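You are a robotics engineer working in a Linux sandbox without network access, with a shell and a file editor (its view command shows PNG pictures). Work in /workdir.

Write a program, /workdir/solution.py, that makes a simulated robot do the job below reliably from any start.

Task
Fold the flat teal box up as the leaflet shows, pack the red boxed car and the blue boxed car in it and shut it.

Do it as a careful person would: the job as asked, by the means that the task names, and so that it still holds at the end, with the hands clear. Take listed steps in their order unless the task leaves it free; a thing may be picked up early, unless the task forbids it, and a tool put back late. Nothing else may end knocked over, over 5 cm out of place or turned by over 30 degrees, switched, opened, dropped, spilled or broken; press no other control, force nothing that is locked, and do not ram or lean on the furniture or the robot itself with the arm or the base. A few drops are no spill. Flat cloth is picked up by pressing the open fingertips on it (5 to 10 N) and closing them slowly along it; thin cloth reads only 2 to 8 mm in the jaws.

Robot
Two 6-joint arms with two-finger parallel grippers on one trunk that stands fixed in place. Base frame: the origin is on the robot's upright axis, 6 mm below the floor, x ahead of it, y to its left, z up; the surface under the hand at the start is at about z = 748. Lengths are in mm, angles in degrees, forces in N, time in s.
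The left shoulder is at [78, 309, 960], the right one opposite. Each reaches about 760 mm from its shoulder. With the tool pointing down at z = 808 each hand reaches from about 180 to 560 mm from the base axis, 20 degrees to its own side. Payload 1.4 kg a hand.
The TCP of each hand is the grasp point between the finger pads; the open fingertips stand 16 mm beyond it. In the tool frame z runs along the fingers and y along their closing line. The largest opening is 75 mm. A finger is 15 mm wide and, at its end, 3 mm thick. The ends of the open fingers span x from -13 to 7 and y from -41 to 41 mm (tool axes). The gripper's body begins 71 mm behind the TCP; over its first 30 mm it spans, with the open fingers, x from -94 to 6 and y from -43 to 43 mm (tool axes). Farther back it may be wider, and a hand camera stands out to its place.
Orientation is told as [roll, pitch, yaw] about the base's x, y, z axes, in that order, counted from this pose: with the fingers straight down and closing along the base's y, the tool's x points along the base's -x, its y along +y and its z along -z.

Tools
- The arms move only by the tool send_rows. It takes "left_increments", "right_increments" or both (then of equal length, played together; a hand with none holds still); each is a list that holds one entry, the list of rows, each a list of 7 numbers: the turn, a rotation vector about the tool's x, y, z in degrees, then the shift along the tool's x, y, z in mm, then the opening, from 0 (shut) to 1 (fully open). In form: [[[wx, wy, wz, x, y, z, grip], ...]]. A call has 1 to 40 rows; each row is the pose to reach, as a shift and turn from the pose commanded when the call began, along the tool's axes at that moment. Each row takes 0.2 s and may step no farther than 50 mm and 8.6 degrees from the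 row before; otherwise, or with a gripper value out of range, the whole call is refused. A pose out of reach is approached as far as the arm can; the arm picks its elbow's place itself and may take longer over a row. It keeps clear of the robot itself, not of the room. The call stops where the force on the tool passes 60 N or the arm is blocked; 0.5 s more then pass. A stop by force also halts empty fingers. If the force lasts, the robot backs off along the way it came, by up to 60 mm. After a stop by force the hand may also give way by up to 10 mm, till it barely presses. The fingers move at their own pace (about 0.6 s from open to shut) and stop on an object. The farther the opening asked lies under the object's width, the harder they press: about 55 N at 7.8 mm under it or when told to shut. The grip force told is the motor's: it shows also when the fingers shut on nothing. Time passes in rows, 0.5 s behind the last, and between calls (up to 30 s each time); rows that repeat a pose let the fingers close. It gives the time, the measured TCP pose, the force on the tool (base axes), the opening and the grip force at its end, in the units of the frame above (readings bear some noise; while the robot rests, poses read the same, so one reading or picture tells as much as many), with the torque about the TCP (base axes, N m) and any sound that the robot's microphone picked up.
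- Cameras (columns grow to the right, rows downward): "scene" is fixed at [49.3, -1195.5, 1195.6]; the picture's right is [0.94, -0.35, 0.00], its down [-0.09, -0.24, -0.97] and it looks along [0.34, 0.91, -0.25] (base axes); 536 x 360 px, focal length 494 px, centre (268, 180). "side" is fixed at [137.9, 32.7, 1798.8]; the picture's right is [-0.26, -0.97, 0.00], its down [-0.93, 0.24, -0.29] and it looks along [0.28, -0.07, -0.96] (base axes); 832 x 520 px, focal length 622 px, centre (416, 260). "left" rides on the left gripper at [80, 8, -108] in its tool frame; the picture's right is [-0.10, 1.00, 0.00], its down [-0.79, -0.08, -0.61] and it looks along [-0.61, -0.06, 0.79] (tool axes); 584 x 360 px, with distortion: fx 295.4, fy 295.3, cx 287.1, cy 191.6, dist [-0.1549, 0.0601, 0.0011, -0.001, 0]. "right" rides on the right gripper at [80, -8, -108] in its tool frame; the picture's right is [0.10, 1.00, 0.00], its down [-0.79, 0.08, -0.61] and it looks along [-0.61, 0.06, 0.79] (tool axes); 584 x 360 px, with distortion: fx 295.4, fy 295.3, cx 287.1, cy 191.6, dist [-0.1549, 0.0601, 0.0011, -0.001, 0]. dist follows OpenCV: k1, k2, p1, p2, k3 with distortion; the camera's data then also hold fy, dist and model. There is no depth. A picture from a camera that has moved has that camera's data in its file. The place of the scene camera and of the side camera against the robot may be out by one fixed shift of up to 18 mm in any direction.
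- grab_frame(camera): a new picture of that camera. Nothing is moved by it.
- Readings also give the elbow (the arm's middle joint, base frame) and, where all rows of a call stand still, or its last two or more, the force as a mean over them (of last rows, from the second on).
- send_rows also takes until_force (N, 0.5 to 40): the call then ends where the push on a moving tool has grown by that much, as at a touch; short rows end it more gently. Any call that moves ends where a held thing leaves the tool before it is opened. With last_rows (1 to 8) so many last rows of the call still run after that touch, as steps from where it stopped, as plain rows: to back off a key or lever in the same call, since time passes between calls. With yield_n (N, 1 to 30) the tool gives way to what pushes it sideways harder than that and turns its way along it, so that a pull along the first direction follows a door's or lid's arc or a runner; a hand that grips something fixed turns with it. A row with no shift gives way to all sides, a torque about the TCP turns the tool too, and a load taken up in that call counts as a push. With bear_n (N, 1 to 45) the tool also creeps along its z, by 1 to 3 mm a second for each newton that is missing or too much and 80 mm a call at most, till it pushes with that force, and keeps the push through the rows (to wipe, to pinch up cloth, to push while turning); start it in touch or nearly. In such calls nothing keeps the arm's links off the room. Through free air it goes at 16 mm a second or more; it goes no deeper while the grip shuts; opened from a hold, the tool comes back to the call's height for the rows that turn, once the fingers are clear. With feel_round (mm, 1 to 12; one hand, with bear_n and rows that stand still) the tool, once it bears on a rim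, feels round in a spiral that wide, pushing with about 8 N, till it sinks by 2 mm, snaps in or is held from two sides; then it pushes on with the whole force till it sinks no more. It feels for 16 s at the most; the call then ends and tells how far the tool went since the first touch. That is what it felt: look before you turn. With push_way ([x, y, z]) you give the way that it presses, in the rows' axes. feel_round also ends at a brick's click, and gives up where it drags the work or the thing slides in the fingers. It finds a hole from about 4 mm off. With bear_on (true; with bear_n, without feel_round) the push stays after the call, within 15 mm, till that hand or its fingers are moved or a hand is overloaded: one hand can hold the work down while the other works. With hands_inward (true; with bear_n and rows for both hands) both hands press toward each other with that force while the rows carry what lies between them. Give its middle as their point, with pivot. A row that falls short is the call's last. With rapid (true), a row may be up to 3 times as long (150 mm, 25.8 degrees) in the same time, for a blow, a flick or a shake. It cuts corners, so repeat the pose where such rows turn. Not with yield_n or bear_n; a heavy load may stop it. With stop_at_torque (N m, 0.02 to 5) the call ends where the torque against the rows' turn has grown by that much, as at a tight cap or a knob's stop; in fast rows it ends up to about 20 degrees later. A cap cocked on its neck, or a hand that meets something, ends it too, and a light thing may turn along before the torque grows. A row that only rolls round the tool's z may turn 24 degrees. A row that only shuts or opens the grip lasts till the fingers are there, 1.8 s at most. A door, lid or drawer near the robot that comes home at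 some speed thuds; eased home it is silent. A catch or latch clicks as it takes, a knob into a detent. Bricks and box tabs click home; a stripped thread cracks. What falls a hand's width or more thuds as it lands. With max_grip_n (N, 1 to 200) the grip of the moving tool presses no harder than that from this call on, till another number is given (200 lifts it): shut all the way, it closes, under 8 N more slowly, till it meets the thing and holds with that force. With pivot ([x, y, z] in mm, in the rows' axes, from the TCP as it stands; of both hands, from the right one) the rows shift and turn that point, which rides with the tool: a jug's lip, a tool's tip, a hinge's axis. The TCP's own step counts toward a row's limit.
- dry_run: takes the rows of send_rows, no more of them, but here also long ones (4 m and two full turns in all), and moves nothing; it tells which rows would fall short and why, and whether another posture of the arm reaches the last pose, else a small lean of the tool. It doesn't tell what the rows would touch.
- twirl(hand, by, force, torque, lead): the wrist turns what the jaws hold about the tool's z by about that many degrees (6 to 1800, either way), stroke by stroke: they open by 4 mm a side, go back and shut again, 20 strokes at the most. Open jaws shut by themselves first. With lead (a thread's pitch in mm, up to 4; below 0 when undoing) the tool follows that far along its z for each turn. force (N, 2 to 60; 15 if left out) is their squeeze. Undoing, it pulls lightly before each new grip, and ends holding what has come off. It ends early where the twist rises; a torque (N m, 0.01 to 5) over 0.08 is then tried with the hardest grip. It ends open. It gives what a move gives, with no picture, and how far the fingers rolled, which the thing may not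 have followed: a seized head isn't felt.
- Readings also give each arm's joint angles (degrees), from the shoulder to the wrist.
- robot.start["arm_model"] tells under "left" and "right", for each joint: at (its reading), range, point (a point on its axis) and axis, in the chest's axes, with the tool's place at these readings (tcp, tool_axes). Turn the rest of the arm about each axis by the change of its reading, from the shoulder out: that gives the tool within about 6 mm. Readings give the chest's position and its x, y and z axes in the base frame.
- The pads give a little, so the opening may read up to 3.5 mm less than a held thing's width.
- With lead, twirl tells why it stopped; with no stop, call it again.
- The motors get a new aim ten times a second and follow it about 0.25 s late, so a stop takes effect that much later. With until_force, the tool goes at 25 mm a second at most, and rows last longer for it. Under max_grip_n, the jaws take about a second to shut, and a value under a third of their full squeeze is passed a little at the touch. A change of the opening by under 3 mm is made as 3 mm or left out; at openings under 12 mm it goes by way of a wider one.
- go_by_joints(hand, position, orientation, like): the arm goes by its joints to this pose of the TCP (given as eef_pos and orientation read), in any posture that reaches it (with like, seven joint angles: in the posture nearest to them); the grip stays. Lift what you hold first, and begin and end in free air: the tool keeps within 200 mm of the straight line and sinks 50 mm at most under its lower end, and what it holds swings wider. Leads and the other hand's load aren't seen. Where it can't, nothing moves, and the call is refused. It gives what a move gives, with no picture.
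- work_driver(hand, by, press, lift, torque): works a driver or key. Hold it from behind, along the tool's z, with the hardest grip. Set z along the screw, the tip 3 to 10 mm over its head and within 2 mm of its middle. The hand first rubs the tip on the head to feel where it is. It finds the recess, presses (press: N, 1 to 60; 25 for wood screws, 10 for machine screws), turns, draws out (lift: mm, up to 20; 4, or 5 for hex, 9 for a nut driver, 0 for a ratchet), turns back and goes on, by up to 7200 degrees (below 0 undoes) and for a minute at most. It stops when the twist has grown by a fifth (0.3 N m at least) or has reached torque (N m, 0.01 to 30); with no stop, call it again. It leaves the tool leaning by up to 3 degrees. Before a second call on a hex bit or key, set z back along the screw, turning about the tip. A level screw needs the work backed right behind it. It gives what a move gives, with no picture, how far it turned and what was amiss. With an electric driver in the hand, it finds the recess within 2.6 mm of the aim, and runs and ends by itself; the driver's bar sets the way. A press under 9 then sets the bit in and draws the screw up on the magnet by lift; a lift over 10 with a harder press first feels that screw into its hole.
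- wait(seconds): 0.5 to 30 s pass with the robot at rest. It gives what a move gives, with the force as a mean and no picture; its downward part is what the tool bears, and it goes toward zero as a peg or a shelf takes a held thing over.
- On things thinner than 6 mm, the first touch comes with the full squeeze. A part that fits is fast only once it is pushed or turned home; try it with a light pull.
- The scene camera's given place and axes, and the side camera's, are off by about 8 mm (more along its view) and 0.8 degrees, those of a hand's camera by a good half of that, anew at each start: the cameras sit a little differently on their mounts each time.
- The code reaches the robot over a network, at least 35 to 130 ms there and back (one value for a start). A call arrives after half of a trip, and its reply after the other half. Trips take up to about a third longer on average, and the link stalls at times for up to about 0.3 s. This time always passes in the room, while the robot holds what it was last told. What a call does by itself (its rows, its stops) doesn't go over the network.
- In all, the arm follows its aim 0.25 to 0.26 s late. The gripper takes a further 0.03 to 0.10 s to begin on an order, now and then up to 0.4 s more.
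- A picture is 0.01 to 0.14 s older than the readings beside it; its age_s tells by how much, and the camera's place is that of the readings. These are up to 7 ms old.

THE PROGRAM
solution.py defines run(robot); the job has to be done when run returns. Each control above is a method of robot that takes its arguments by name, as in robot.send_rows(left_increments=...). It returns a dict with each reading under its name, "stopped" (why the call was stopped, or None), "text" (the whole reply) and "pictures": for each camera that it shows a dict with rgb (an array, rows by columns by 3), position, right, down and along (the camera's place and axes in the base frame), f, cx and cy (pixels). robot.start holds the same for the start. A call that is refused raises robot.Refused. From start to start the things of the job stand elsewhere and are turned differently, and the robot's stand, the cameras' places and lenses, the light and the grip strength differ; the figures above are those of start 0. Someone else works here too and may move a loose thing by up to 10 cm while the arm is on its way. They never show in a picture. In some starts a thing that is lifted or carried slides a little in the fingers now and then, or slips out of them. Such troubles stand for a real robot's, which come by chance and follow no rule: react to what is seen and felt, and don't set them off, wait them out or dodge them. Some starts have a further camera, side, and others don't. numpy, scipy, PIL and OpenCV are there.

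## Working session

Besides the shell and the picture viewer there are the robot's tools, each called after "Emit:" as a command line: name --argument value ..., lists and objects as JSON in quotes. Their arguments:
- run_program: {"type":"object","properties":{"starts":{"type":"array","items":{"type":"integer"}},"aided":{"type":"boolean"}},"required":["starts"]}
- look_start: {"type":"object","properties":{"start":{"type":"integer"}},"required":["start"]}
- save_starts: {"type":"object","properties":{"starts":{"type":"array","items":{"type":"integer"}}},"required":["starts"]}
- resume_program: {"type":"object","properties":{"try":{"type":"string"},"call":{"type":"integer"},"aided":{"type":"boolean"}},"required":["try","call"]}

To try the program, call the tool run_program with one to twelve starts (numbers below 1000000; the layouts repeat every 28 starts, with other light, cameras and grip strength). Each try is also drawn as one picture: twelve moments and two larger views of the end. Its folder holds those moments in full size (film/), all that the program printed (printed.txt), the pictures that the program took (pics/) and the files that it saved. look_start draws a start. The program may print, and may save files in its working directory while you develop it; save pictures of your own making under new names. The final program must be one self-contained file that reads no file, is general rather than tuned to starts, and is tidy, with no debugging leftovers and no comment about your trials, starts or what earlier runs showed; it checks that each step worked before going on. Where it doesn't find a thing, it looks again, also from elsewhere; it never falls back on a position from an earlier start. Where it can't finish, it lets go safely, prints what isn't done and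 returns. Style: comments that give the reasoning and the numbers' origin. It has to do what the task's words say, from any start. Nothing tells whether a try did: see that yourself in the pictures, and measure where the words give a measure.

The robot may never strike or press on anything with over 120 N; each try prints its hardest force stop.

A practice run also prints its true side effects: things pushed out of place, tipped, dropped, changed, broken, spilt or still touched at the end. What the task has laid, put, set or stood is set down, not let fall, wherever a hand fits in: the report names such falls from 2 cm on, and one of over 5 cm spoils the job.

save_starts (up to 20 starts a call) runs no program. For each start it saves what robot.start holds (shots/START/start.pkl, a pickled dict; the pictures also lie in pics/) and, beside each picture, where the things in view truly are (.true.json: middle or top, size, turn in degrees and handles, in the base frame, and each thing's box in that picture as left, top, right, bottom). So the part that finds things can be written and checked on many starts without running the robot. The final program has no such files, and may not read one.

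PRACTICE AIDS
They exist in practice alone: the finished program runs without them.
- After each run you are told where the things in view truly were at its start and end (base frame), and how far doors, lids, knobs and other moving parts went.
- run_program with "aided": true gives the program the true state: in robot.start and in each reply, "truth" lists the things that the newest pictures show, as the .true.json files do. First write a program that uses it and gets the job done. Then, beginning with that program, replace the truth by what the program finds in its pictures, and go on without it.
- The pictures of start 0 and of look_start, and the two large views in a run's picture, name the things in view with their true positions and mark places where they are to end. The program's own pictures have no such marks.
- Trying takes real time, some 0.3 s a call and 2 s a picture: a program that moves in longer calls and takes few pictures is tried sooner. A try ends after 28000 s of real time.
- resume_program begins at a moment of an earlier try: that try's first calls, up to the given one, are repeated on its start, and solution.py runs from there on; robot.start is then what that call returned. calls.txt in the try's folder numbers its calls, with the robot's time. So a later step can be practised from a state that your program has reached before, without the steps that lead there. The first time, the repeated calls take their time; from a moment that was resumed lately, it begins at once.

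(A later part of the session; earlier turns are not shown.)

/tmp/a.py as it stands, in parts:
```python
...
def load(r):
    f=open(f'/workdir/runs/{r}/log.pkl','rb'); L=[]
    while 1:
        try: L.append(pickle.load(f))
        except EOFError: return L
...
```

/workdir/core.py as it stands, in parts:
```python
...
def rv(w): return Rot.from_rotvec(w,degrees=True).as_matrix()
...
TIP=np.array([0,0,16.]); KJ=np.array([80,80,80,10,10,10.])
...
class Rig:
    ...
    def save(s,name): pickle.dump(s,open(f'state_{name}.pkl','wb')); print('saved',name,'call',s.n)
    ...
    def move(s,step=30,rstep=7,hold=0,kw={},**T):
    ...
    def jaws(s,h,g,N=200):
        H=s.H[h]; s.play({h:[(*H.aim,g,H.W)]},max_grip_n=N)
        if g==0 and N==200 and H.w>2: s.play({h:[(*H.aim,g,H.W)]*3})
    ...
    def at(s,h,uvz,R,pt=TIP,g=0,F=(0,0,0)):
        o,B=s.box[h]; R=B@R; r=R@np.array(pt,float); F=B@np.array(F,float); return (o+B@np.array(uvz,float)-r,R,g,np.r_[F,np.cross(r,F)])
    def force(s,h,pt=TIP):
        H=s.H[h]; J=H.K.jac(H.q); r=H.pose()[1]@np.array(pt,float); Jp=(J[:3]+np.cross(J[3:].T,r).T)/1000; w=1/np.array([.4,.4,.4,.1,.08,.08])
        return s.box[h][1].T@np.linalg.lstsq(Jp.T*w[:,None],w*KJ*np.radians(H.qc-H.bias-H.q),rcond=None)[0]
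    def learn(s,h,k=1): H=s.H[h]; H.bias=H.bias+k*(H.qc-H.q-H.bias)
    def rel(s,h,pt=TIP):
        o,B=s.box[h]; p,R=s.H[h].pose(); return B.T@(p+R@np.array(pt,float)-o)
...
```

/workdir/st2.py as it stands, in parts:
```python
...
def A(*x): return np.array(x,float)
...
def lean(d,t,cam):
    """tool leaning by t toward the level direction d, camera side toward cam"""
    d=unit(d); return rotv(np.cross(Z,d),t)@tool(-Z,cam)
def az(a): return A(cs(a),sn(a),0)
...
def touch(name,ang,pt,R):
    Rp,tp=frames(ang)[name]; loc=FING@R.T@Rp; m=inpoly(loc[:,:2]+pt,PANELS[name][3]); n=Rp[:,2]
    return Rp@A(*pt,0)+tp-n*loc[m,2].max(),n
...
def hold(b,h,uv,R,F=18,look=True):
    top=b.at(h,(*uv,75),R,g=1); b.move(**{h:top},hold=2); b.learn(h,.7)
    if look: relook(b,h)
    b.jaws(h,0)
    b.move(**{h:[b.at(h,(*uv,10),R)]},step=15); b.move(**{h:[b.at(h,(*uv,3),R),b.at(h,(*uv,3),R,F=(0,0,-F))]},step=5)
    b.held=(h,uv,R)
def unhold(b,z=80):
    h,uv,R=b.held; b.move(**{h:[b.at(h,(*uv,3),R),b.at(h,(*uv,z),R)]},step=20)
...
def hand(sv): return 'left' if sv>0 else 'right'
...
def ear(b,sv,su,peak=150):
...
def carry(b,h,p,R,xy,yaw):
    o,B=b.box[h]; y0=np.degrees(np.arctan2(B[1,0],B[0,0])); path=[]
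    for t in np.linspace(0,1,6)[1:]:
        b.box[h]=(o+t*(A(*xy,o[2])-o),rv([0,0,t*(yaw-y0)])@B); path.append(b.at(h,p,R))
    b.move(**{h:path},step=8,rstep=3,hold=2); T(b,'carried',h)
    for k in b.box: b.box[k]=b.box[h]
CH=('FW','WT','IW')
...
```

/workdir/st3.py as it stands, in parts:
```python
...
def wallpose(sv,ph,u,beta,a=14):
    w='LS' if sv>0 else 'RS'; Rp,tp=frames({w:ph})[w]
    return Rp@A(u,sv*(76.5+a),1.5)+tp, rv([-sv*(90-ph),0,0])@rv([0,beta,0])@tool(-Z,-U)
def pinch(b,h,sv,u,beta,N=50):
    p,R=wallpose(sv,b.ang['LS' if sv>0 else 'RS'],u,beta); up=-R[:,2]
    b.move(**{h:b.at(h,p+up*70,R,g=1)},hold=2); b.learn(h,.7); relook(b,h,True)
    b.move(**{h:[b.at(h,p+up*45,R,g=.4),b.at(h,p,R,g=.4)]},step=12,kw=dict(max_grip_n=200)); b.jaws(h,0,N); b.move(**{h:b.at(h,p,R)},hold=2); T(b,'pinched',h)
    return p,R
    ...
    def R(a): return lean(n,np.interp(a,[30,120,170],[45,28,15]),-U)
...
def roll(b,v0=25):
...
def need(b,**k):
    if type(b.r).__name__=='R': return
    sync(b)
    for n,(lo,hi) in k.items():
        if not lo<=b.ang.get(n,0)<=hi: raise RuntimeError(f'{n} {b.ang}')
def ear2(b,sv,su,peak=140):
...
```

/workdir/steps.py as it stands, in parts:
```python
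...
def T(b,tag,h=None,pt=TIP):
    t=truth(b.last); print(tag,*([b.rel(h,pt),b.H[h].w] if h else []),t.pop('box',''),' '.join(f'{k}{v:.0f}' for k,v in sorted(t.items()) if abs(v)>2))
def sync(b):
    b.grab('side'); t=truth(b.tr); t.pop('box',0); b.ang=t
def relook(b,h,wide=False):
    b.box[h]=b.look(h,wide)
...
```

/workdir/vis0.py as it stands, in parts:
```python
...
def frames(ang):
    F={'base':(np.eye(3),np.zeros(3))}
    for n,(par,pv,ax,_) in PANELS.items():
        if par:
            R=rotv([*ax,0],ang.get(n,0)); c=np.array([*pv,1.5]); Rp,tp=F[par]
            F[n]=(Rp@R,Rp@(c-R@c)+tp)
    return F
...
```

```bash
cd /workdir && ls runs/032_start6 runs/032_start6/film runs/033_start6 && cat runs/032_start6/printed.txt && cat runs/033_start6/printed.txt
```

```text
runs/032_start6:
calls.txt
film
film.png
log.pkl
pics
printed.txt
solution.py
state_f2.pkl

runs/032_start6/film:
00_269s.png
01_285s.png
02_285s.png
03_301s.png
04_318s.png
05_338s.png
06_338s.png
07_356s.png
08_376s.png
09_397s.png
10_397s.png
11_403s.png

runs/033_start6:
calls.txt
film
film.png
log.pkl
pics
printed.txt
solution.py
state_f1.pkl
state_f2.pkl
look left 182 221 d [2.9 2.  0.8] [-0.9 -0.4 -0.1]
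tipped [ 44.2 -71.5  35.6] 2.0 [384.0, 37.0, 764.0, -53.0, 15] BW3 LFE78 LID12 LS81 RFE77 RS81
under [-141.1   24.9   17.3] 0.0 [384.0, 37.0, 764.0, -53.0, 15] BW3 LFE78 LID12 LS81 RFE77 RS81
down [ 39.1 -70.6  18.3] 2.0 [385.0, 37.0, 749.0, -55.0, 8] BW3 FW12 IW6 LFE78 LS81 RFE77 RS89 RW2 WT7
(25, 3, 2) [-137.   25.   33.] [-141.6   23.3   30.4] 0.0 [385.0, 37.0, 750.0, -55.0, 8] BW3 FW14 IW7 LBE-10 LFE78 LID2 LS81 RFE77 RS89 RW2 WT8
(45, 3, 2) [-122.1   25.    54.4] [-126.6   24.    52.7] 0.0 [385.0, 37.0, 746.0, -55.0, 5] BW2 FW32 IW8 LBE-10 LFE78 LS81 RFE79 RS86 RW2 WT9
(70, 3, 2) [-96.7  25.   71.3] [-98.6  26.8  72. ] 0.0 [386.0, 38.0, 742.0, -55.0, 3] FW57 IW6 LBE-10 LFE81 LS79 RFE83 RS83 WT8
upright [387.0, 37.0, 738.0, -54.0, 1] FW61 IW5 LBE-10 LFE82 LS79 RFE89 RS92 WT6
(90, 8, 6) [-64.2  25.   83.3] [-67.1  27.3  82.1] 0.0 [387.0, 37.0, 738.0, -54.0, 1] FW85 IW5 LBE-10 LFE88 LS77 RFE89 RS92 WT6
(90, 25, 15) [-48.4  25.   77.6] [-50.7  27.4  78.5] 0.0 [389.0, 36.0, 737.0, -54.0, 0] FW91 IW12 LBE-10 LFE92 LS77 RFE90 RS92 WT15
(90, 45, 20) [-36.5  25.   65.8] [-38.1  27.3  68.6] 0.0 [389.0, 36.0, 737.0, -54.0, 0] FW91 IW14 LBE-10 LFE97 LS78 RFE90 RS92 WT40
(90, 60, 30) [-31.   25.   50.6] [-33.9  27.3  57.7] 0.0 [389.0, 36.0, 737.0, -54.0, 0] FW91 IW45 LBE-10 LFE96 LS78 RFE90 RS92 WT35
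opened [-29.5  28.9  45.5] 56.5 [389.0, 36.0, 737.0, -54.0, 0] FW86 IW68 LBE-10 LFE89 LS80 RFE90 RS92 WT37
(90, 70, 35) [-30.9  25.   41.1] 41 [-27.5  28.3  44.2] 41.2 [389.0, 37.0, 737.0, -54.0, 0] FW89 IW70 LBE-10 LFE92 LS81 RFE90 RS92 WT37
(90, 78, 46) [-34.2  25.   30.2] 36 [-31.7  27.3  38.2] 35.8 [389.0, 37.0, 737.0, -54.0, 0] FW88 IW85 LBE-10 LFE90 LS82 RFE90 RS92 WT34
(90, 82, 61) [-40.8  25.   21.4] 29 [-36.4  27.3  33.2] 29.9 [389.0, 37.0, 737.0, -54.0, 0] FW88 IW98 LBE-10 LFE89 LS83 RFE90 RS92 WT32
(90, 82, 76) [-47.7  25.   16.7] 22 [-43.8  26.9  30.2] 22.7 [389.0, 37.0, 737.0, -54.0, 0] FW89 IW110 LBE-10 LFE89 LS84 RFE90 RS92 WT33
(90, 82, 88) [-54.   25.   14.3] 16 [-49.2  26.6  29.3] 17.3 [389.0, 37.0, 737.0, -54.0, 0] FW89 IW117 LBE-10 LFE90 LS86 RFE90 RS92 WT38
shut [-53.7  27.9  28.8] 10.6 [389.0, 37.0, 737.0, -54.0, 0] FW91 IW125 LBE-10 LFE90 LS87 RFE90 RS92 WT45
saved f2 call 227
eased [-57.5  27.1  26.1] 20.5 [389.0, 37.0, 737.0, -54.0, 0] FW89 IW116 LBE-10 LFE90 LS87 RFE90 RS92 WT37
look left 180 221 d [3.  2.2 0.6] [-0.8 -0.5 -0.1]
tipped [ 44.9 -71.1  35.4] 2.0 [385.0, 37.0, 764.0, -53.0, 15] BW3 LFE78 LID12 LS81 RFE77 RS81
under [-140.6   24.9   18.3] 0.0 [385.0, 37.0, 764.0, -53.0, 15] BW3 LFE78 LID12 LS81 RFE77 RS81
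down [ 38.4 -69.6  18.3] 2.0 [385.0, 39.0, 749.0, -55.0, 8] BW3 FW13 IW6 LFE78 LID2 LS81 RFE77 RS89 RW2 WT7
upright [387.0, 37.0, 738.0, -55.0, 1] FW62 IW4 LBE-10 LFE82 LS78 RFE89 RS92 WT5
saved f1 call 214
(90, 8, 6) [-67.6  25.   69.7] [0. 0. 0.] [-63.   27.5  76.4] 0.0 [390.0, 37.0, 737.0, -54.0, 0] FW88 IW5 LBE-10 LFE89 LS77 RFE90 RS92 WT6
(90, 30, 12) [-56.3  25.   66.2] [-1.1 -0.6 -1.7] [-62.2  28.1  62.8] 0.0 [390.0, 37.0, 737.0, -54.0, 0] FW90 IW4 LBE-10 LFE91 LS77 RFE90 RS92 WT7
(90, 55, 12) [-48.1  25.   58.4] [ 0.6 -1.3 -0.5] [-63.   26.2  53.5] 0.0 [391.0, 37.0, 737.0, -54.0, 0] FW91 IW3 LBE-10 LFE91 LS77 RFE90 RS92 WT7
(90, 80, 12) [-44.1  25.   47.8] [ 4.2 -1.3  0.9] [-61.2  26.   54.1] 0.0 [391.0, 37.0, 737.0, -54.0, 0] FW91 IW7 LBE-10 LFE92 LS77 RFE90 RS92 WT13
near [-55.  25.  48.] [0. 0. 0.] [-67.   29.4  42.7] 0.0 [391.0, 37.0, 737.0, -54.0, 0] FW91 IW9 LBE-10 LFE92 LS77 RFE90 RS92 WT11
press [-55.  25.  47.] [ 3.  -1.1  1.3] [-70.9  34.9  25.7] 0.0 [391.0, 37.0, 737.0, -54.0, 0] FW91 IW9 LBE-10 LFE92 LS77 RFE90 RS92 WT15
out [-30.   25.   44.5] [0. 0. 0.] [-66.2  32.1  33.3] 0.0 [393.0, 35.0, 737.0, -55.0, 0] FW91 IW10 LBE-10 LFE93 LS77 RFE90 RS92 WT17
opened [-30.   25.   44.5] [ 7.5 -1.5  2.3] [-41.9  33.6  35.5] 55.1 [404.0, 22.0, 737.0, -58.0, 0] FW91 LBE-10 LFE91 LS77 RFE90 RS92 WT7
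(90, 88, 22) [-31.1  25.   36.2] [ 6.9 -2.6  3.1] [-41.5  32.3  36.4] 38.7 [404.0, 22.0, 737.0, -58.0, 0] FW91 LBE-10 LFE91 LS77 RFE90 RS92 WT6
(90, 88, 37) [-34.3  25.   28.5] [ 7.  -3.3  2.1] [-41.6  32.   36.4] 34.9 [404.0, 22.0, 737.0, -58.0, 0] FW91 LBE-10 LFE91 LS77 RFE90 RS92 WT6
(90, 88, 52) [-39.5  25.   21.9] [ 6.9 -4.1 -0.3] [-42.6  31.2  35.8] 29.2 [404.0, 22.0, 737.0, -58.0, 0] FW91 LBE-10 LFE91 LS77 RFE90 RS92 WT7
(90, 85, 70) [-46.2  25.   17.1] [ 5.7 -4.4 -3.4] [-46.   22.1  23.6] 22.1 [404.0, 22.0, 737.0, -58.0, 0] FW91 IW4 LBE-10 LFE92 LS77 RFE90 RS92 WT13
(90, 72, 95) [-52.6  25.   16. ] [ 4.6 -2.8 -4.3] [-50.6  22.   16.7] 16.9 [404.0, 22.0, 737.0, -58.0, 0] FW91 IW5 LBE-10 LFE92 LS77 RFE90 RS92 WT14
shut [-55.2  25.1  13. ] 0.0 [404.0, 22.0, 737.0, -58.0, 0] FW91 IW7 LBE-10 LFE92 LS77 RFE90 RS92 WT14
saved f2 call 229
eased [-68.7  24.3  14.1] 20.0 [404.0, 22.0, 737.0, -58.0, 0] FW90 IW5 LBE-10 LFE91 LS77 RFE90 RS92 WT11
```

View /workdir/start0/pics/000_side.png

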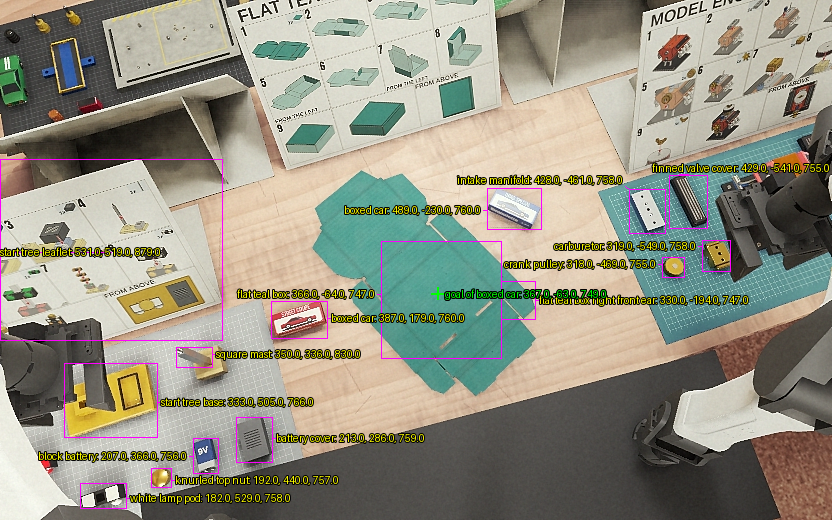

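View /workdir/runs/032_start6/film.png

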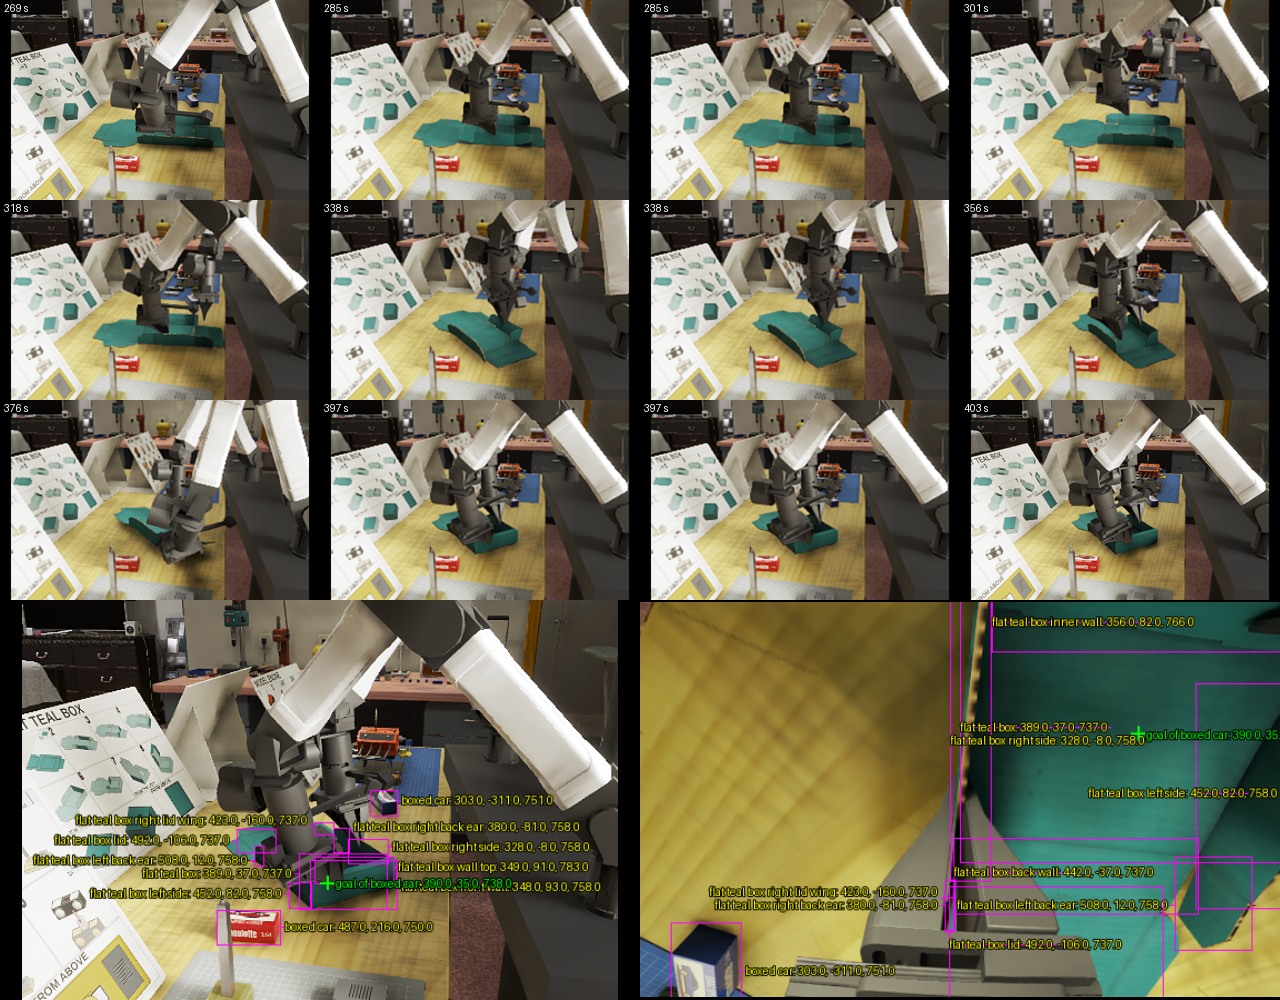

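```bash
cd /workdir && cat > solution.py <<'EOF'
import sys; sys.path.insert(0,'/workdir')
from st3 import *
def run(robot):
    b=Rig.load(robot,'/workdir/runs/032_start6/state_f2.pkl'); sync(b); v0=25
    h='left'; R=lambda l:rv([0,-l,0])@lean(V,np.interp(l,[20,36],[15,8]),-V); side=1 if R(0)[0,1]>0 else -1
    def P(z,g,F=0,l=0): return b.at(h,(-64,v0,z),R(l),TIP,g,-F*Z)
    def S(t): T(b,t,h); print('   ',b.force(h),[ (k,b.last[k]) for k in b.last if 'sound' in k or 'hear' in k])
    b.move(left=P(28,.2),hold=1); S('open')
    b.move(left=P(16,.2,6),step=3,hold=1); S('down')
    b.move(left=P(16,0,6),hold=5,kw=dict(max_grip_n=12)); S('pinch')
    for F in (12,20,28):
        b.move(left=P(12,0,F),step=3,hold=1); S(f'push {F}')
    b.move(left=P(b.rel(h)[2],0,0),hold=1); b.move(left=P(b.rel(h)[2],.3,0),hold=3); S('rel')
    b.save('f3')
EOF
python3 dry.py
```

```text
dry done
```

Emit:
resume_program --try "032_start6" --call 227 --aided true

```text
start 6: the program ran to its end; ended at 416 s after 9 calls; force stops 0; side effects: car box inner is still touched; car box right side is still touched; picture: runs/034_start6/film.png
truly, at the start (base frame, mm): flat teal box middle [438.0, -33.0, 737.0], turned -83.0 degrees; boxed car middle [379.0, 178.0, 750.0], turned -63.0 degrees; flat teal box inside top [440.0, -33.0, 738.0], turned -83.0 degrees; boxed car middle [303.0, -311.0, 751.0], turned -69.0 degrees; carburetor middle [279.0, -494.0, 747.0], turned -96.0 degrees; block battery middle [338.0, 425.0, 745.0], turned -96.0 degrees; knurled top nut middle [337.0, 501.0, 746.0], turned 174.0 degrees; battery cover middle [329.0, 346.0, 747.0], turned -96.0 degrees; crank pulley middle [293.0, -415.0, 744.0], turned -96.0 degrees; square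 mast middle [473.0, 370.0, 815.0], turned -96.0 degrees; white lamp pod middle [344.0, 591.0, 747.0], turned -96.0 degrees; finned valve cover middle [388.0, -506.0, 745.0], turned -96.0 degrees; intake manifold middle [402.0, -427.0, 746.0], turned -96.0 degrees; start tree base middle [487.0, 539.0, 754.0], turned -96.0 degrees; model engine leaflet middle [551.0, -656.0, 868.0], turned -96.0 degrees
truly, at the end (base frame, mm): flat teal box middle [389.0, 37.0, 737.0], turned -144.0 degrees; boxed car middle [487.0, 216.0, 750.0], turned 0.0 degrees; flat teal box inside top [390.0, 36.0, 738.0], turned -144.0 degrees; boxed car middle [303.0, -311.0, 751.0], turned -69.0 degrees; flat teal box left front ear middle [390.0, 120.0, 759.0], turned to 89.5 degrees (shut 90.0, open 0.0); flat teal box inner wall middle [354.0, 84.0, 764.0], turned to 114.5 degrees (shut 90.0, open 0.0); flat teal box front wall middle [348.0, 93.0, 758.0], turned to 89.4 degrees (shut 90.0, open 0.0); flat teal box wall top middle [349.0, 91.0, 782.0], turned to 50.2 degrees (shut 90.0, open 0.0); flat teal box right side middle [328.0, -8.0, 758.0], turned to 92.2 degrees (shut 90.0, open 0.0); flat teal box right back ear middle [381.0, -80.0, 758.0], turned to -0.4 degrees (shut 90.0, open 0.0); flat teal box right front ear middle [311.0, 61.0, 757.0], turned to 90.0 degrees (shut 90.0, open 0.0); flat teal box left side middle [451.0, 83.0, 758.0], turned to 87.4 degrees (shut 90.0, open 0.0); flat teal box back wall middle [442.0, -36.0, 737.0], turned to 0.0 degrees (shut 90.0, open 0.0); flat teal box right lid wing middle [423.0, -159.0, 737.0], turned to 1.5 degrees (shut 90.0, open 0.0); flat teal box left back ear middle [508.0, 13.0, 758.0], turned to -9.6 degrees (shut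 90.0, open 0.0); flat teal box lid middle [493.0, -105.0, 737.0], turned to -0.0 degrees (shut 90.0, open 0.0)
truly, parts that move: flat teal box right side turns from 90 (shut) to 0 (open) degrees: 92.5 at the start, 80.6 to 92.5 on the way, 92.2 at the end; flat teal box right back ear turns from 90 (shut) to 0 (open) degrees: 0.1 at the start, -0.4 to 0.1 on the way, -0.4 at the end; flat teal box left front ear turns from 90 (shut) to 0 (open) degrees: 78.3 at the start, 78.3 to 97.2 on the way, 89.5 at the end; flat teal box back wall turns from 90 (shut) to 0 (open) degrees: 0.3 at the start, 0 to 3 on the way, 0 at the end; flat teal box front wall turns from 90 (shut) to 0 (open) degrees: -1.2 at the start, -1.3 to 90.6 on the way, 89.4 at the end; flat teal box wall top turns from 90 (shut) to 0 (open) degrees: 0.9 at the start, 0.9 to 58.1 on the way, 50.2 at the end; flat teal box right front ear turns from 90 (shut) to 0 (open) degrees: 77.4 at the start, 77.4 to 90.1 on the way, 90 at the end; flat teal box inner wall turns from 90 (shut) to 0 (open) degrees: 0 at the start, 0 to 125 on the way, 114.5 at the end
open [-59.6  25.8  29.5] 14.2 [388.0, 37.0, 737.0, -54.0, 0] FW90 IW124 LBE-10 LFE90 LS87 RFE90 RS92 WT37
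    [-0.8  0.3 -0.7] []
down [-59.3  27.9  28.1] 13.9 [388.0, 37.0, 737.0, -54.0, 0] FW90 IW124 LBE-10 LFE90 LS87 RFE90 RS92 WT38
    [  0.2  -1.5 -10.9] []
pinch [-59.8  27.2  27.4] 12.4 [388.0, 37.0, 737.0, -54.0, 0] FW91 IW124 LBE-10 LFE90 LS87 RFE90 RS92 WT42
    [  0.2  -1.3 -10.6] []
push 12 [-61.6  28.8  25.5] 10.3 [388.0, 37.0, 737.0, -54.0, 0] FW91 IW123 LBE-10 LFE90 LS87 RFE90 RS92 WT50
    [  0.7  -1.9 -17.7] []
push 20 [-61.5  29.3  15.6] 9.7 [388.0, 37.0, 737.0, -54.0, 0] FW91 IW121 LBE-10 LFE90 LS87 RFE90 RS92 WT55
    [  0.2  -0.9 -21.7] []
push 28 [-62.3  31.   14.3] 9.4 [389.0, 37.0, 737.0, -54.0, 0] FW91 IW120 LBE-10 LFE90 LS88 RFE90 RS92 WT58
    [  0.5  -1.  -29.4] []
rel [-61.5  27.9  16.9] 22.5 [389.0, 37.0, 737.0, -54.0, 0] FW89 IW114 LBE-10 LFE90 LS87 RFE90 RS92 WT50
    [-0.2 -0.5 -0.5] []
saved f3 call 236
```

```bash
cd /workdir && cat runs/031_start6/solution.py; cat runs/031_start6/printed.txt | head -40; cat runs/026_start6/solution.py; cat runs/026_start6/printed.txt
```

```text
import sys; sys.path.insert(0,'/workdir')
from st3 import *
def run(robot):
    b=Rig.load(robot,'/workdir/runs/021_start6/state_sides.pkl'); sync(b); dry=type(robot).__name__=='R'
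    overbend(b,1,150)
    if dry: b.ang.update(LS=86,LFE=-15)
    ear(b,-1,-1,145); need(b,RFE=(60,100))
    b.move(left=b.at('left',(-40,130,110),lean(V,20,az(120))))
    p,R=pinch(b,'right',-1,35,10); carry(b,'right',p,R,(388,36),-54)
    b.move(right=[b.at('right',*wallpose(-1,a,35,10),F=(0,0,-8)) for a in np.linspace(b.ang['RS'],95,5)],rstep=4,hold=2); T(b,'upright','right'); b.wall=wallpose(-1,95,35,10)
    ear2(b,1,-1,140); b.save('ears')
    roll(b)
look left 161 163 d [-0.   0.1  0.4] [-0.2  0.  -0.2]
look right 84 86 d [-0.4  5.2  0.6] [-0.6 -0.1 -0.7]
peak [-0.3 46.4 23. ] 0.0 [359.0, -1.0, 737.0, 0.0, 0] LBE-24 LFE-25 LS145 RS71
free [359.0, -1.0, 737.0, 0.0, 0] LBE-10 LFE-10 LS81 RS71
look right 201 209 d [0.1 1.  0.9] [-0.3  0.3  0.1]
look left 120 122 d [ 1.3 -0.  -0.5] [-0.2  0.1 -0.1]
ear 90 [-72.7 -50.1  35.4] [-66.7 -50.   37.8] 0.0 [359.0, -1.0, 737.0, 0.0, 0] LBE-10 LFE-10 LS81 RFE93 RS83
ear 145 [-41.2 -57.8  32.8] [-39.  -66.9  32.2] 0.0 [359.0, -1.0, 737.0, 0.0, 0] LBE-10 LFE-10 LS81 RFE150 RS68
ear [ 0.2  0.5 -0.7] [-40.2 -57.2  33.4] 0.0 [359.0, -1.0, 737.0, 0.0, 0] LBE-10 LFE-10 LS81 RFE138 RS68
free [359.0, -1.0, 737.0, 0.0, 0] LBE-10 LFE-10 LS81 RFE78 RS66
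look right 108 123 d [-2.7  2.8 -1.1] [-2.6 -1.5 -2.8]
pinched [ 38.3 -82.9  15.9] 2.2 [362.0, 5.0, 737.0, -2.0, 0] LBE-10 LFE-10 LS80 RFE78 RS68
carried [ 38.5 -75.1  15.8] 2.0 [382.0, 39.0, 737.0, -52.0, 1] LBE-10 LFE-10 LS80 RFE77 RS67
upright [ 39.5 -67.8  17.5] 2.5 [384.0, 39.0, 737.0, -53.0, 0] LBE-10 LFE-10 LS80 RFE77 RS92
look left 122 142 d [ 4.9 10.1 -3.1] [3.7 2.  0.5]
ear 15 [-111.    74.5   17. ] [ 0.  -0.   1.6] [-113.6   73.1   13.1] 0.0 [384.0, 39.0, 737.0, -53.0, 0] LBE-10 LFE14 LS80 RFE77 RS92
ear 50 [-99.1  48.7  21.3] [-0.   0.4  1.5] [-98.7  47.2  18.6] 0.0 [384.0, 39.0, 737.0, -53.0, 0] LBE-10 LFE48 LS79 RFE77 RS92
ear 90 [-81.1  35.5  29.2] [0.8 0.3 2. ] [-80.4  37.7  25.1] 0.0 [384.0, 39.0, 737.0, -53.0, 0] LBE-10 LFE84 LS81 RFE77 RS92
ear 140 [-42.   38.8  30. ] [ 0.6 -0.1 -0.6] [-36.   49.4  31.7] 0.0 [384.0, 39.0, 737.0, -53.0, 0] LBE-10 LFE154 LS85 RFE77 RS92
ear [-0.   0.4 -1.6] [-42.   38.6  30.9] 0.0 [384.0, 39.0, 737.0, -53.0, 0] LBE-10 LFE138 LS87 RFE77 RS92
free [384.0, 39.0, 737.0, -53.0, 0] LBE-10 LFE78 LS81 RFE77 RS92
saved ears call 201
look left 185 222 d [2.8 2.  0.6] [-0.9 -0.5 -0.1]
tipped [ 46.2 -65.7  36. ] 2.2 [387.0, 38.0, 763.0, -53.0, 15] BW3 FW-8 LFE78 LID12 LS81 RFE77 RS94
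under [-144.9   24.    15.1] 0.0 [387.0, 38.0, 763.0, -53.0, 15] BW3 FW-8 LFE78 LID12 LS81 RFE76 RS94
down [ 39.5 -65.   18.2] 2.5 [386.0, 41.0, 739.0, -53.0, 2] FW2 IW13 LFE78 LS81 RFE76 RS92 WT18
(25, 3, 2) [-139.6   25.    34.5] [-145.8   25.1   28.7] 0.0 [386.0, 41.0, 739.0, -53.0, 2] FW3 IW13 LFE78 LS81 RFE76 RS92 WT26
(45, 3, 2) [-124.    25.    56.7] [-132.6   25.    50. ] 0.0 [386.0, 41.0, 739.0, -53.0, 2] FW3 IW12 LBE-10 LFE78 LS81 RFE76 RS92 WT51
(70, 3, 2) [-97.7  25.   78.3] [-91.1  29.9  85.8] 0.0 [386.0, 41.0, 738.0, -53.0, 1] FW-6 LBE-10 LFE78 LS81 RFE76 RS93 WT29
(90, 8, 6) [-64.2  25.   83.3] [-53.3  32.7  88.4] 0.0 [386.0, 41.0, 738.0, -53.0, 1] FW-6 LBE-10 LFE78 LS81 RFE75 RS93 WT29
(90, 25, 15) [-48.4  25.   77.6] [-37.9  34.   79.1] 0.0 [386.0, 41.0, 738.0, -53.0, 1] FW-6 LBE-10 LFE78 LS81 RFE75 RS93 WT29
(90, 45, 20) [-36.5  25.   65.8] [-30.4  35.   59.5] 0.0 [386.0, 41.0, 738.0, -53.0, 1] FW-5 LBE-10 LFE78 LS81 RFE75 RS93 WT29
(90, 60, 30) [-31.   25.   50.6] [-35.   34.2  37.1] 0.0 [386.0, 41.0, 738.0, -53.0, 1] FW-5 LBE-10 LFE78 LS81 RFE75 RS93 WT29
opened [-42.3  24.3  44.9] 55.6 [387.0, 41.0, 738.0, -53.0, 1] FW-5 LBE-10 LFE36 LS99 RFE74 RS93 WT29
(90, 70, 35) [-30.9  25.   41.1] 41 [-48.5  21.7  41.7] 40.9 [388.0, 41.0, 738.0, -54.0, 1] FW-4 LBE-10 LFE42 LS97 RFE74 RS93 WT29
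(90, 78, 46) [-34.2  25.   30.2] 36 [-52.2  21.3  36.5] 36.5 [388.0, 41.0, 738.0, -54.0, 1] FW-4 LBE-10 LFE43 LS97 RFE73 RS93 WT29
(90, 82, 61) [-40.8  25.   21.4] 29 [-59.1  20.3  31.4] 28.8 [388.0, 41.0, 738.0, -54.0, 1] FW-4 LBE-10 LFE45 LS97 RFE73 RS93 WT29
(90, 82, 76) [-47.7  25.   16.7] 22 [-66.5  19.5  28.4] 22.0 [388.0, 41.0, 738.0, -54.0, 1] FW-4 LBE-10 LFE45 LS96 RFE73 RS93 WT29
(90, 82, 88) [-54.   25.   14.3] 16 [-73.1  18.8  27.4] 16.0 [388.0, 41.0, 738.0, -54.0, 1] FW-4 LBE-10 LFE46 LS96 RFE73 RS93 WT29
shut [-84.5  16.6  29.2] 0.0 [388.0, 41.0, 738.0, -54.0, 1] FW-4 LBE-10 LFE50 LS95 RFE72 RS93 WT29
import sys; sys.path.insert(0,'/workdir')
from st3 import *
def run(robot):
    b=Rig.load(robot,'/workdir/runs/021_start6/state_sides.pkl'); sync(b); print(b.ang,b.rel('left'),b.rel('right'))
    for sv in (1,-1):
        h,o=hand(sv),hand(-sv); n=sv*V; c=A(0,76.5*sv,1.5); r=34
        def fr(a): return n*cs(a)+Z*sn(a),Z*cs(a)-n*sn(a)
        def tip(a): e,m=fr(a); return c+r*e-3*m
        def R(a): return lean(n,np.interp(a,[30,120,170],[45,28,15]),-U)
        b.move(**{h:b.at(h,tip(45)+Z*65,R(45),g=1),o:b.at(o,-n*100+Z*90,lean(-n,22,-U),g=1)},hold=2); b.learn(h,.7); relook(b,h); b.jaws(h,0)
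        hold(b,o,(0,-25*sv),lean(-n,22,-U))
        b.move(**{h:[b.at(h,tip(a),R(a),F=fr(a)[1]*max(0,a-65)/14) for a in range(45,121,5)]},step=12,hold=1)
        for a in (130,140,150,160,170,180):
            b.move(**{h:b.at(h,tip(a),R(a),F=fr(a)[1]*(a-70)/10)},step=3,hold=2); T(b,f'{a} {b.force(h)}',h)
        b.move(**{h:b.at(h,tip(a),R(a),F=fr(a)[1]*18)},step=3,hold=2); T(b,f'{a} {b.force(h)}',h)
        b.move(**{h:[b.at(h,tip(a),R(a),F=fr(a)[1]*max(0,a-90)/14) for a in range(180,59,-8)]+[b.at(h,tip(60)+Z*65,R(60))]},step=12,hold=1); T(b,'free'); unhold(b)
    sync(b); b.save('sides2')
{'LS': 66.7, 'RS': 71.0} [ -1.4 137.2  72.1] [ 2.1 -1.5 73.1]
look left 160 165 d [ 0.2 -0.   0.3] [-0.2 -0.  -0.3]
look right 86 86 d [-2.   4.7  2. ] [-1.4 -0.2 -0.8]
130 [-0.2 -3.4 -3. ] [ 1.4 52.8 30.2] 0.0 [359.0, -1.0, 737.0, 0.0, 0] {'LS': 131.0, 'RS': 71.0}
140 [-0.2 -4.1 -5.7] [ 1.3 49.7 27.9] 0.0 [359.0, -1.0, 737.0, 0.0, 0] {'LS': 136.4, 'RS': 71.0, 'LBE': -3.8, 'LFE': -3.8}
150 [-0.2 -4.5 -8.7] [ 1.3 47.9 25.5] 0.0 [359.0, -1.0, 737.0, 0.0, 0] {'LS': 140.9, 'RS': 71.0, 'LBE': -13.4, 'LFE': -13.5}
160 [ -0.2  -4.6 -12.2] [ 1.3 46.9 23.7] 0.0 [359.0, -1.0, 737.0, 0.0, 0] {'LS': 144.1, 'RS': 71.0, 'LBE': -21.9, 'LFE': -22.0}
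170 [ -0.2  -3.7 -15.3] [ 1.6 46.1 21.3] 0.0 [359.0, -1.0, 737.0, 0.0, 0] {'LS': 148.1, 'RS': 71.0, 'LBE': -33.6, 'LFE': -33.6}
180 [ -0.3  -1.9 -16.2] [ 1.6 43.8 15.6] 0.0 [359.0, -1.0, 737.0, 0.0, 0] {'LS': 157.7, 'RS': 71.0, 'LBE': -65.8, 'LFE': -65.8}
180 [ -0.2  -1.5 -22. ] [ 1.8 43.7 13.1] 0.0 [359.0, -1.0, 737.0, 0.0, 0] {'LS': 161.0, 'RS': 71.0, 'LBE': -78.9, 'LFE': -78.9}
free [359.0, -1.0, 737.0, 0.0, 0] {'RS': 71.0, 'LS': 93.0, 'LBE': -40.6, 'LFE': -40.6}
look right 124 181 d [ 12.3   6.3 -11.2] [ 1.2 -1.  -0.1]
look left 77 110 d [-0.2  3.1  3.6] [ 0.   0.7 -0.8]
130 [-0.2  7.3 -5.7] [ -0.6 -68.   28.1] 0.0 [359.0, -1.0, 737.0, 0.0, 0] {'RS': 134.9, 'LS': 93.0, 'RBE': -1.2, 'LBE': -40.6, 'RFE': -1.2, 'LFE': -40.6}
140 [-0.3  8.2 -9.1] [ -1.  -67.   27.1] 0.0 [359.0, -1.0, 737.0, 0.0, 0] {'RS': 137.5, 'LS': 93.0, 'RBE': -6.3, 'LBE': -40.6, 'RFE': -6.3, 'LFE': -40.6}
150 [ -0.4   8.7 -12.8] [ -0.8 -66.4  26. ] 0.0 [359.0, -1.0, 737.0, 0.0, 0] {'RS': 141.2, 'LS': 93.0, 'RBE': -14.1, 'RFE': -14.2, 'LBE': -40.6, 'LFE': -40.6}
160 [ -0.5   8.4 -16.4] [ -1.1 -65.9  25. ] 0.0 [359.0, -1.0, 737.0, 0.0, 0] {'RS': 143.1, 'LS': 93.0, 'RBE': -19.5, 'RFE': -19.5, 'LBE': -40.6, 'LFE': -40.6}
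170 [ -0.7   7.4 -20. ] [ -1.  -65.7  24.3] 0.0 [359.0, -1.0, 737.0, 0.0, 0] {'RS': 145.4, 'LS': 93.0, 'RBE': -25.6, 'RFE': -25.7, 'LBE': -40.6, 'LFE': -40.6}
180 [ -0.9   6.6 -23.8] [ -0.8 -66.8  23.3] 0.0 [359.0, -1.0, 737.0, 0.0, 0] {'RS': 147.1, 'LS': 93.0, 'RBE': -29.3, 'RFE': -29.4, 'LBE': -40.6, 'LFE': -40.6}
180 [ -1.    5.5 -28.9] [ -0.8 -65.6  19.6] 0.0 [359.0, -1.0, 737.0, 0.0, 0] {'RS': 156.7, 'LS': 93.0, 'RBE': -61.5, 'RFE': -61.6, 'LBE': -40.6, 'LFE': -40.6}
free [359.0, -1.0, 737.0, 0.0, 0] {'LS': 93.0, 'RS': 91.5, 'LBE': -40.6, 'LFE': -40.6, 'RBE': -37.2, 'RFE': -37.2}
saved sides2 call 186
```

```bash
cd /workdir && cat > st4.py <<'EOF'
from st3 import *
def overbend2(b,sv):
    h,o=hand(sv),hand(-sv); n=sv*V; c=A(0,76.5*sv,1.5); r=34
    def fr(a): return n*cs(a)+Z*sn(a),Z*cs(a)-n*sn(a)
    def tip(a): e,m=fr(a); return c+r*e-3*m
    def R(a): return lean(n,np.interp(a,[30,120,170],[45,28,15]),-U)
    F=lambda a:fr(a)[1]*np.interp(a,[65,133,140,150,160],[0,4.5,9,15,16])
    b.move(**{h:b.at(h,tip(45)+Z*65,R(45),g=1),o:b.at(o,-n*100+Z*90,lean(-n,22,-U),g=1)},hold=2); b.learn(h,.7); relook(b,h); b.jaws(h,0)
    hold(b,o,(0,-25*sv),lean(-n,22,-U))
    b.move(**{h:[b.at(h,tip(a),R(a),F=F(a)) for a in range(45,161,5)]},step=12,hold=1)
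    for f in (2,4,6,8,10,12):
        T(b,'peak',h)
        if b.rel(h)[2]<17.5: break
        b.move(**{h:b.at(h,tip(160),R(160),F=F(160)-Z*f)},hold=1)
    b.move(**{h:[b.at(h,tip(a),R(a),F=F(a)*.5) for a in range(160,59,-8)]+[b.at(h,tip(60)+Z*65,R(60))]},step=12,hold=1); T(b,'free'); unhold(b); sync(b)
def roll3(b,v0=25):
    h='left'; R=lambda l:rv([0,-l,0])@lean(V,np.interp(l,[20,36],[15,8]),-V); side=1 if R(0)[0,1]>0 else -1
    def P(t,l,w=0,F=(0,0,0),g=None): return b.at(h,t,R(l),(0,side*(w/2+1)*(w>0),16),w/75 if g is None else g,F)
    def C(a,l,r=32): return touch('IW',dict(zip(CH,a)),(-118.8-r,v0),R(l))
    def face(a,r=32):
        Rp,tp=frames(dict(zip(CH,a)))['IW']; return Rp@A(-118.8-r,v0,-1.2)+tp,Rp[:,2]
    S=lambda t:T(b,t,h,(0,side*(b.L.w/2+1)*(b.L.w>1),16))
    for a,l in (((90,8,6),20),((90,25,15),18),((90,45,20),10),((90,72,18),0)):
        t,n=C(a,l); b.move(left=P(t,l,F=n*3.5),step=6,hold=1); S(a)
    t,n=face(a); b.move(left=P(t,-2,F=n*4)); b.move(left=[P(t,-2,w,n*4) for w in range(8,57,8)],hold=1); b.move(left=P(t,15,56,n*4),rstep=4,hold=1); S('opened'); b.save('f1b')
    for a,l in (((90,82,25),15),((90,82,42),12),((90,82,61),8),((90,80,78),3),((90,72,98),0)):
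        t,n=face(a); w=(t[0]+70.5)/cs(l)-1; b.move(left=P(t,l,w,n*4+U*2-Z*3),step=5,hold=1); S(a)
    def Q(z,g,F=0,l=0): return b.at(h,(-65,v0,z),R(l),TIP,g,-F*Z)
    b.move(left=Q(15,0,5),hold=5,kw=dict(max_grip_n=20)); S('shut'); b.save('f2')
    for F in (12,20,28):
        b.move(left=Q(12,0,F),step=3,hold=1); S(f'push {F}')
    b.move(left=Q(b.rel(h)[2],0,0),hold=1); b.move(left=Q(b.rel(h)[2],.3,0),hold=3); S('rel'); b.save('f3')
EOF
cat > solution.py <<'EOF'
import sys; sys.path.insert(0,'/workdir')
from st4 import *
def run(robot):
    b=Rig.load(robot,'/workdir/runs/021_start6/state_sides.pkl'); sync(b); dry=type(robot).__name__=='R'
    overbend2(b,1)
    if dry: b.ang.update(LS=92,LFE=-40,LBE=-40)
    ear(b,-1,-1,145); need(b,RFE=(60,100))
    b.move(left=b.at('left',(-40,130,110),lean(V,20,az(120))))
    p,R=pinch(b,'right',-1,35,10); carry(b,'right',p,R,(388,36),-54)
    b.move(right=[b.at('right',*wallpose(-1,a,35,10),F=(0,0,-8)) for a in np.linspace(b.ang['RS'],82,3)],rstep=4,hold=2); b.save('p1')
    ear2(b,1,-1,140); b.save('ears')
    roll(b); roll3(b)
EOF
python3 dry.py
```

```text
(12, 26) left k0/1 tip[-178.   25.   65.] q[ -0.  16. 136.  28.  62.  27.] e0 m39 shelf35 hands180 table98 room8
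(12, 29) left k6/10 tip[-153.   25.   17.] q[  1.  27. 145.  -4.  56.  32.] e0 m30 shelf17 hands209 table44 room-3
(12, 32) left k0/4 tip[-138.   25.   22.] q[  3.  26. 143.  -4.  56.  35.] e0 m32 shelf25 hands169 table49 room2
dry done
```

Emit:
resume_program --try "021_start6" --call 148 --aided true

```text
start 6: the program ran to its end; ended at 411 s after 83 calls; force stops 0; side effects: car box inner is still touched; car box right side is still touched; picture: runs/035_start6/film.png
truly, at the start (base frame, mm): flat teal box middle [438.0, -33.0, 737.0], turned -83.0 degrees; boxed car middle [379.0, 178.0, 750.0], turned -63.0 degrees; flat teal box inside top [440.0, -33.0, 738.0], turned -83.0 degrees; boxed car middle [303.0, -311.0, 751.0], turned -69.0 degrees; carburetor middle [279.0, -494.0, 747.0], turned -96.0 degrees; block battery middle [338.0, 425.0, 745.0], turned -96.0 degrees; knurled top nut middle [337.0, 501.0, 746.0], turned 174.0 degrees; battery cover middle [329.0, 346.0, 747.0], turned -96.0 degrees; crank pulley middle [293.0, -415.0, 744.0], turned -96.0 degrees; square mast middle [473.0, 370.0, 815.0], turned -96.0 degrees; white lamp pod middle [344.0, 591.0, 747.0], turned -96.0 degrees; finned valve cover middle [388.0, -506.0, 745.0], turned -96.0 degrees; intake manifold middle [402.0, -427.0, 746.0], turned -96.0 degrees; start tree base middle [487.0, 539.0, 754.0], turned -96.0 degrees; model engine leaflet middle [551.0, -656.0, 868.0], turned -96.0 degrees
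truly, at the end (base frame, mm): flat teal box middle [388.0, 36.0, 737.0], turned -144.0 degrees; boxed car middle [487.0, 216.0, 750.0], turned 0.0 degrees; flat teal box inside top [389.0, 35.0, 738.0], turned -144.0 degrees; boxed car middle [303.0, -311.0, 751.0], turned -69.0 degrees; flat teal box left front ear middle [390.0, 119.0, 758.0], turned to 89.5 degrees (shut 90.0, open 0.0); flat teal box inner wall middle [354.0, 84.0, 762.0], turned to 97.9 degrees (shut 90.0, open 0.0); flat teal box front wall middle [348.0, 93.0, 758.0], turned to 88.9 degrees (shut 90.0, open 0.0); flat teal box wall top middle [349.0, 90.0, 781.0], turned to 68.5 degrees (shut 90.0, open 0.0); flat teal box right side middle [327.0, -8.0, 758.0], turned to 92.1 degrees (shut 90.0, open 0.0); flat teal box right back ear middle [380.0, -81.0, 758.0], turned to -0.4 degrees (shut 90.0, open 0.0); flat teal box right front ear middle [310.0, 61.0, 757.0], turned to 89.6 degrees (shut 90.0, open 0.0); flat teal box left side middle [450.0, 81.0, 758.0], turned to 89.6 degrees (shut 90.0, open 0.0); flat teal box back wall middle [442.0, -37.0, 737.0], turned to 0.0 degrees (shut 90.0, open 0.0); flat teal box right lid wing middle [422.0, -160.0, 737.0], turned to 1.5 degrees (shut 90.0, open 0.0); flat teal box left back ear middle [512.0, 20.0, 758.0], turned to -35.0 degrees (shut 90.0, open 0.0); flat teal box lid middle [492.0, -106.0, 737.0], turned to 0.0 degrees (shut 90.0, open 0.0)
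truly, parts that move: flat teal box left side turns from 90 (shut) to 0 (open) degrees: 66.7 at the start, 66.7 to 157.8 on the way, 89.6 at the end; flat teal box right side turns from 90 (shut) to 0 (open) degrees: 71 at the start, 66.4 to 92.2 on the way, 92.1 at the end; flat teal box back wall turns from 90 (shut) to 0 (open) degrees: -0 at the start, -0 to 3 on the way, 0 at the end; flat teal box front wall turns from 90 (shut) to 0 (open) degrees: 0 at the start, 0 to 90.6 on the way, 88.9 at the end; flat teal box left front ear turns from 90 (shut) to 0 (open) degrees: 0 at the start, -65.2 to 145.3 on the way, 89.5 at the end; flat teal box left back ear turns from 90 (shut) to 0 (open) degrees: 0.1 at the start, -65.2 to 0.1 on the way, -35 at the end; flat teal box right back ear turns from 90 (shut) to 0 (open) degrees: 0.1 at the start, -0.4 to 0.1 on the way, -0.4 at the end; flat teal box right front ear turns from 90 (shut) to 0 (open) degrees: 0 at the start, 0 to 151.1 on the way, 89.6 at the end
 LFE76 LS85 RFE78 RS83
ear 140 [-43.9  33.7  25.9] [ 0.8 -0.  -0.4] [-41.3  41.8  27.3] 0.0 [380.0, 36.0, 737.0, -53.0, 0] LBE-35 LFE145 LS93 RFE78 RS82
ear [ 0.2  0.6 -1.1] [-44.   33.   26.8] 0.0 [380.0, 36.0, 737.0, -53.0, 0] LBE-35 LFE129 LS93 RFE78 RS82
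free [380.0, 36.0, 737.0, -53.0, 0] LBE-35 LFE74 LS87 RFE78 RS82
saved ears call 201
look left 178 216 d [ 5.8  1.1 -1.2] [-2.4 -1.4 -0. ]
tipped [ 43.9 -73.7  33.8] 2.0 [382.0, 35.0, 763.0, -53.0, 15] BW3 LFE74 LID12 LS87 RFE78 RS81
under [-140.5   25.1   16.9] 0.0 [382.0, 35.0, 763.0, -53.0, 15] BW3 LFE74 LID12 LS87 RFE78 RS81
down [ 38.1 -72.4  16.6] 2.0 [382.0, 36.0, 749.0, -55.0, 8] BW3 FW13 IW6 LFE74 LS87 RFE78 RS89 RW2 WT7
upright [388.0, 36.0, 737.0, -55.0, 0] FW62 IW5 LBE-35 LFE83 LS81 RFE89 RS92 WT6
saved f1 call 213
(90, 8, 6) [-60.   30.4  86.1] 0.0 [388.0, 36.0, 737.0, -55.0, 0] FW89 IW5 LBE-35 LFE89 LS81 RFE90 RS92 WT6
(90, 25, 15) [-47.7  29.3  82.3] 0.0 [388.0, 35.0, 737.0, -55.0, 0] FW90 IW13 LBE-35 LFE91 LS81 RFE90 RS92 WT16
(90, 45, 20) [-33.8  29.1  71. ] 0.0 [389.0, 35.0, 737.0, -55.0, 0] FW91 IW13 LBE-35 LFE95 LS81 RFE90 RS92 WT42
(90, 72, 18) [-27.2  29.   57.3] 0.0 [389.0, 35.0, 737.0, -55.0, 0] FW91 IW15 LBE-35 LFE99 LS83 RFE90 RS92 WT63
opened [-25.5  30.2  48.2] 56.2 [389.0, 35.0, 737.0, -55.0, 0] FW80 IW20 LBE-35 LFE88 LS87 RFE90 RS92 WT82
saved f1b call 220
(90, 82, 25) [-29.7  29.5  41.3] 40.0 [389.0, 36.0, 737.0, -55.0, 0] FW82 IW25 LBE-35 LFE89 LS89 RFE90 RS92 WT86
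(90, 82, 42) [-32.   29.   36.4] 36.7 [389.0, 36.0, 737.0, -55.0, 0] FW83 IW33 LBE-35 LFE89 LS90 RFE89 RS92 WT86
(90, 82, 61) [-38.8  28.9  30. ] 29.0 [389.0, 36.0, 737.0, -54.0, 0] FW85 IW59 LBE-35 LFE89 LS90 RFE90 RS92 WT78
(90, 80, 78) [-46.5  29.   22.4] 22.3 [389.0, 36.0, 737.0, -54.0, 0] FW88 IW83 LBE-35 LFE89 LS90 RFE90 RS92 WT75
(90, 72, 98) [-51.9  29.5  20.1] 15.7 [389.0, 36.0, 737.0, -54.0, 0] FW89 IW93 LBE-35 LFE90 LS90 RFE90 RS92 WT75
shut [-53.1  30.   19.5] 12.2 [389.0, 36.0, 737.0, -54.0, 0] FW89 IW100 LBE-35 LFE90 LS90 RFE90 RS92 WT72
saved f2 call 226
push 12 [-53.   30.1  19.1] 11.9 [389.0, 36.0, 737.0, -54.0, 0] FW89 IW101 LBE-35 LFE90 LS90 RFE90 RS92 WT72
push 20 [-53.4  30.2  18.8] 11.5 [389.0, 36.0, 737.0, -54.0, 0] FW89 IW102 LBE-35 LFE90 LS90 RFE90 RS92 WT72
push 28 [-54.   31.6  18.4] 11.5 [389.0, 36.0, 737.0, -54.0, 0] FW89 IW102 LBE-35 LFE90 LS90 RFE90 RS92 WT72
rel [-50.4  28.2  20.4] 22.3 [388.0, 36.0, 737.0, -54.0, 0] FW89 IW98 LBE-35 LFE90 LS90 RFE90 RS92 WT68
saved f3 call 231
```

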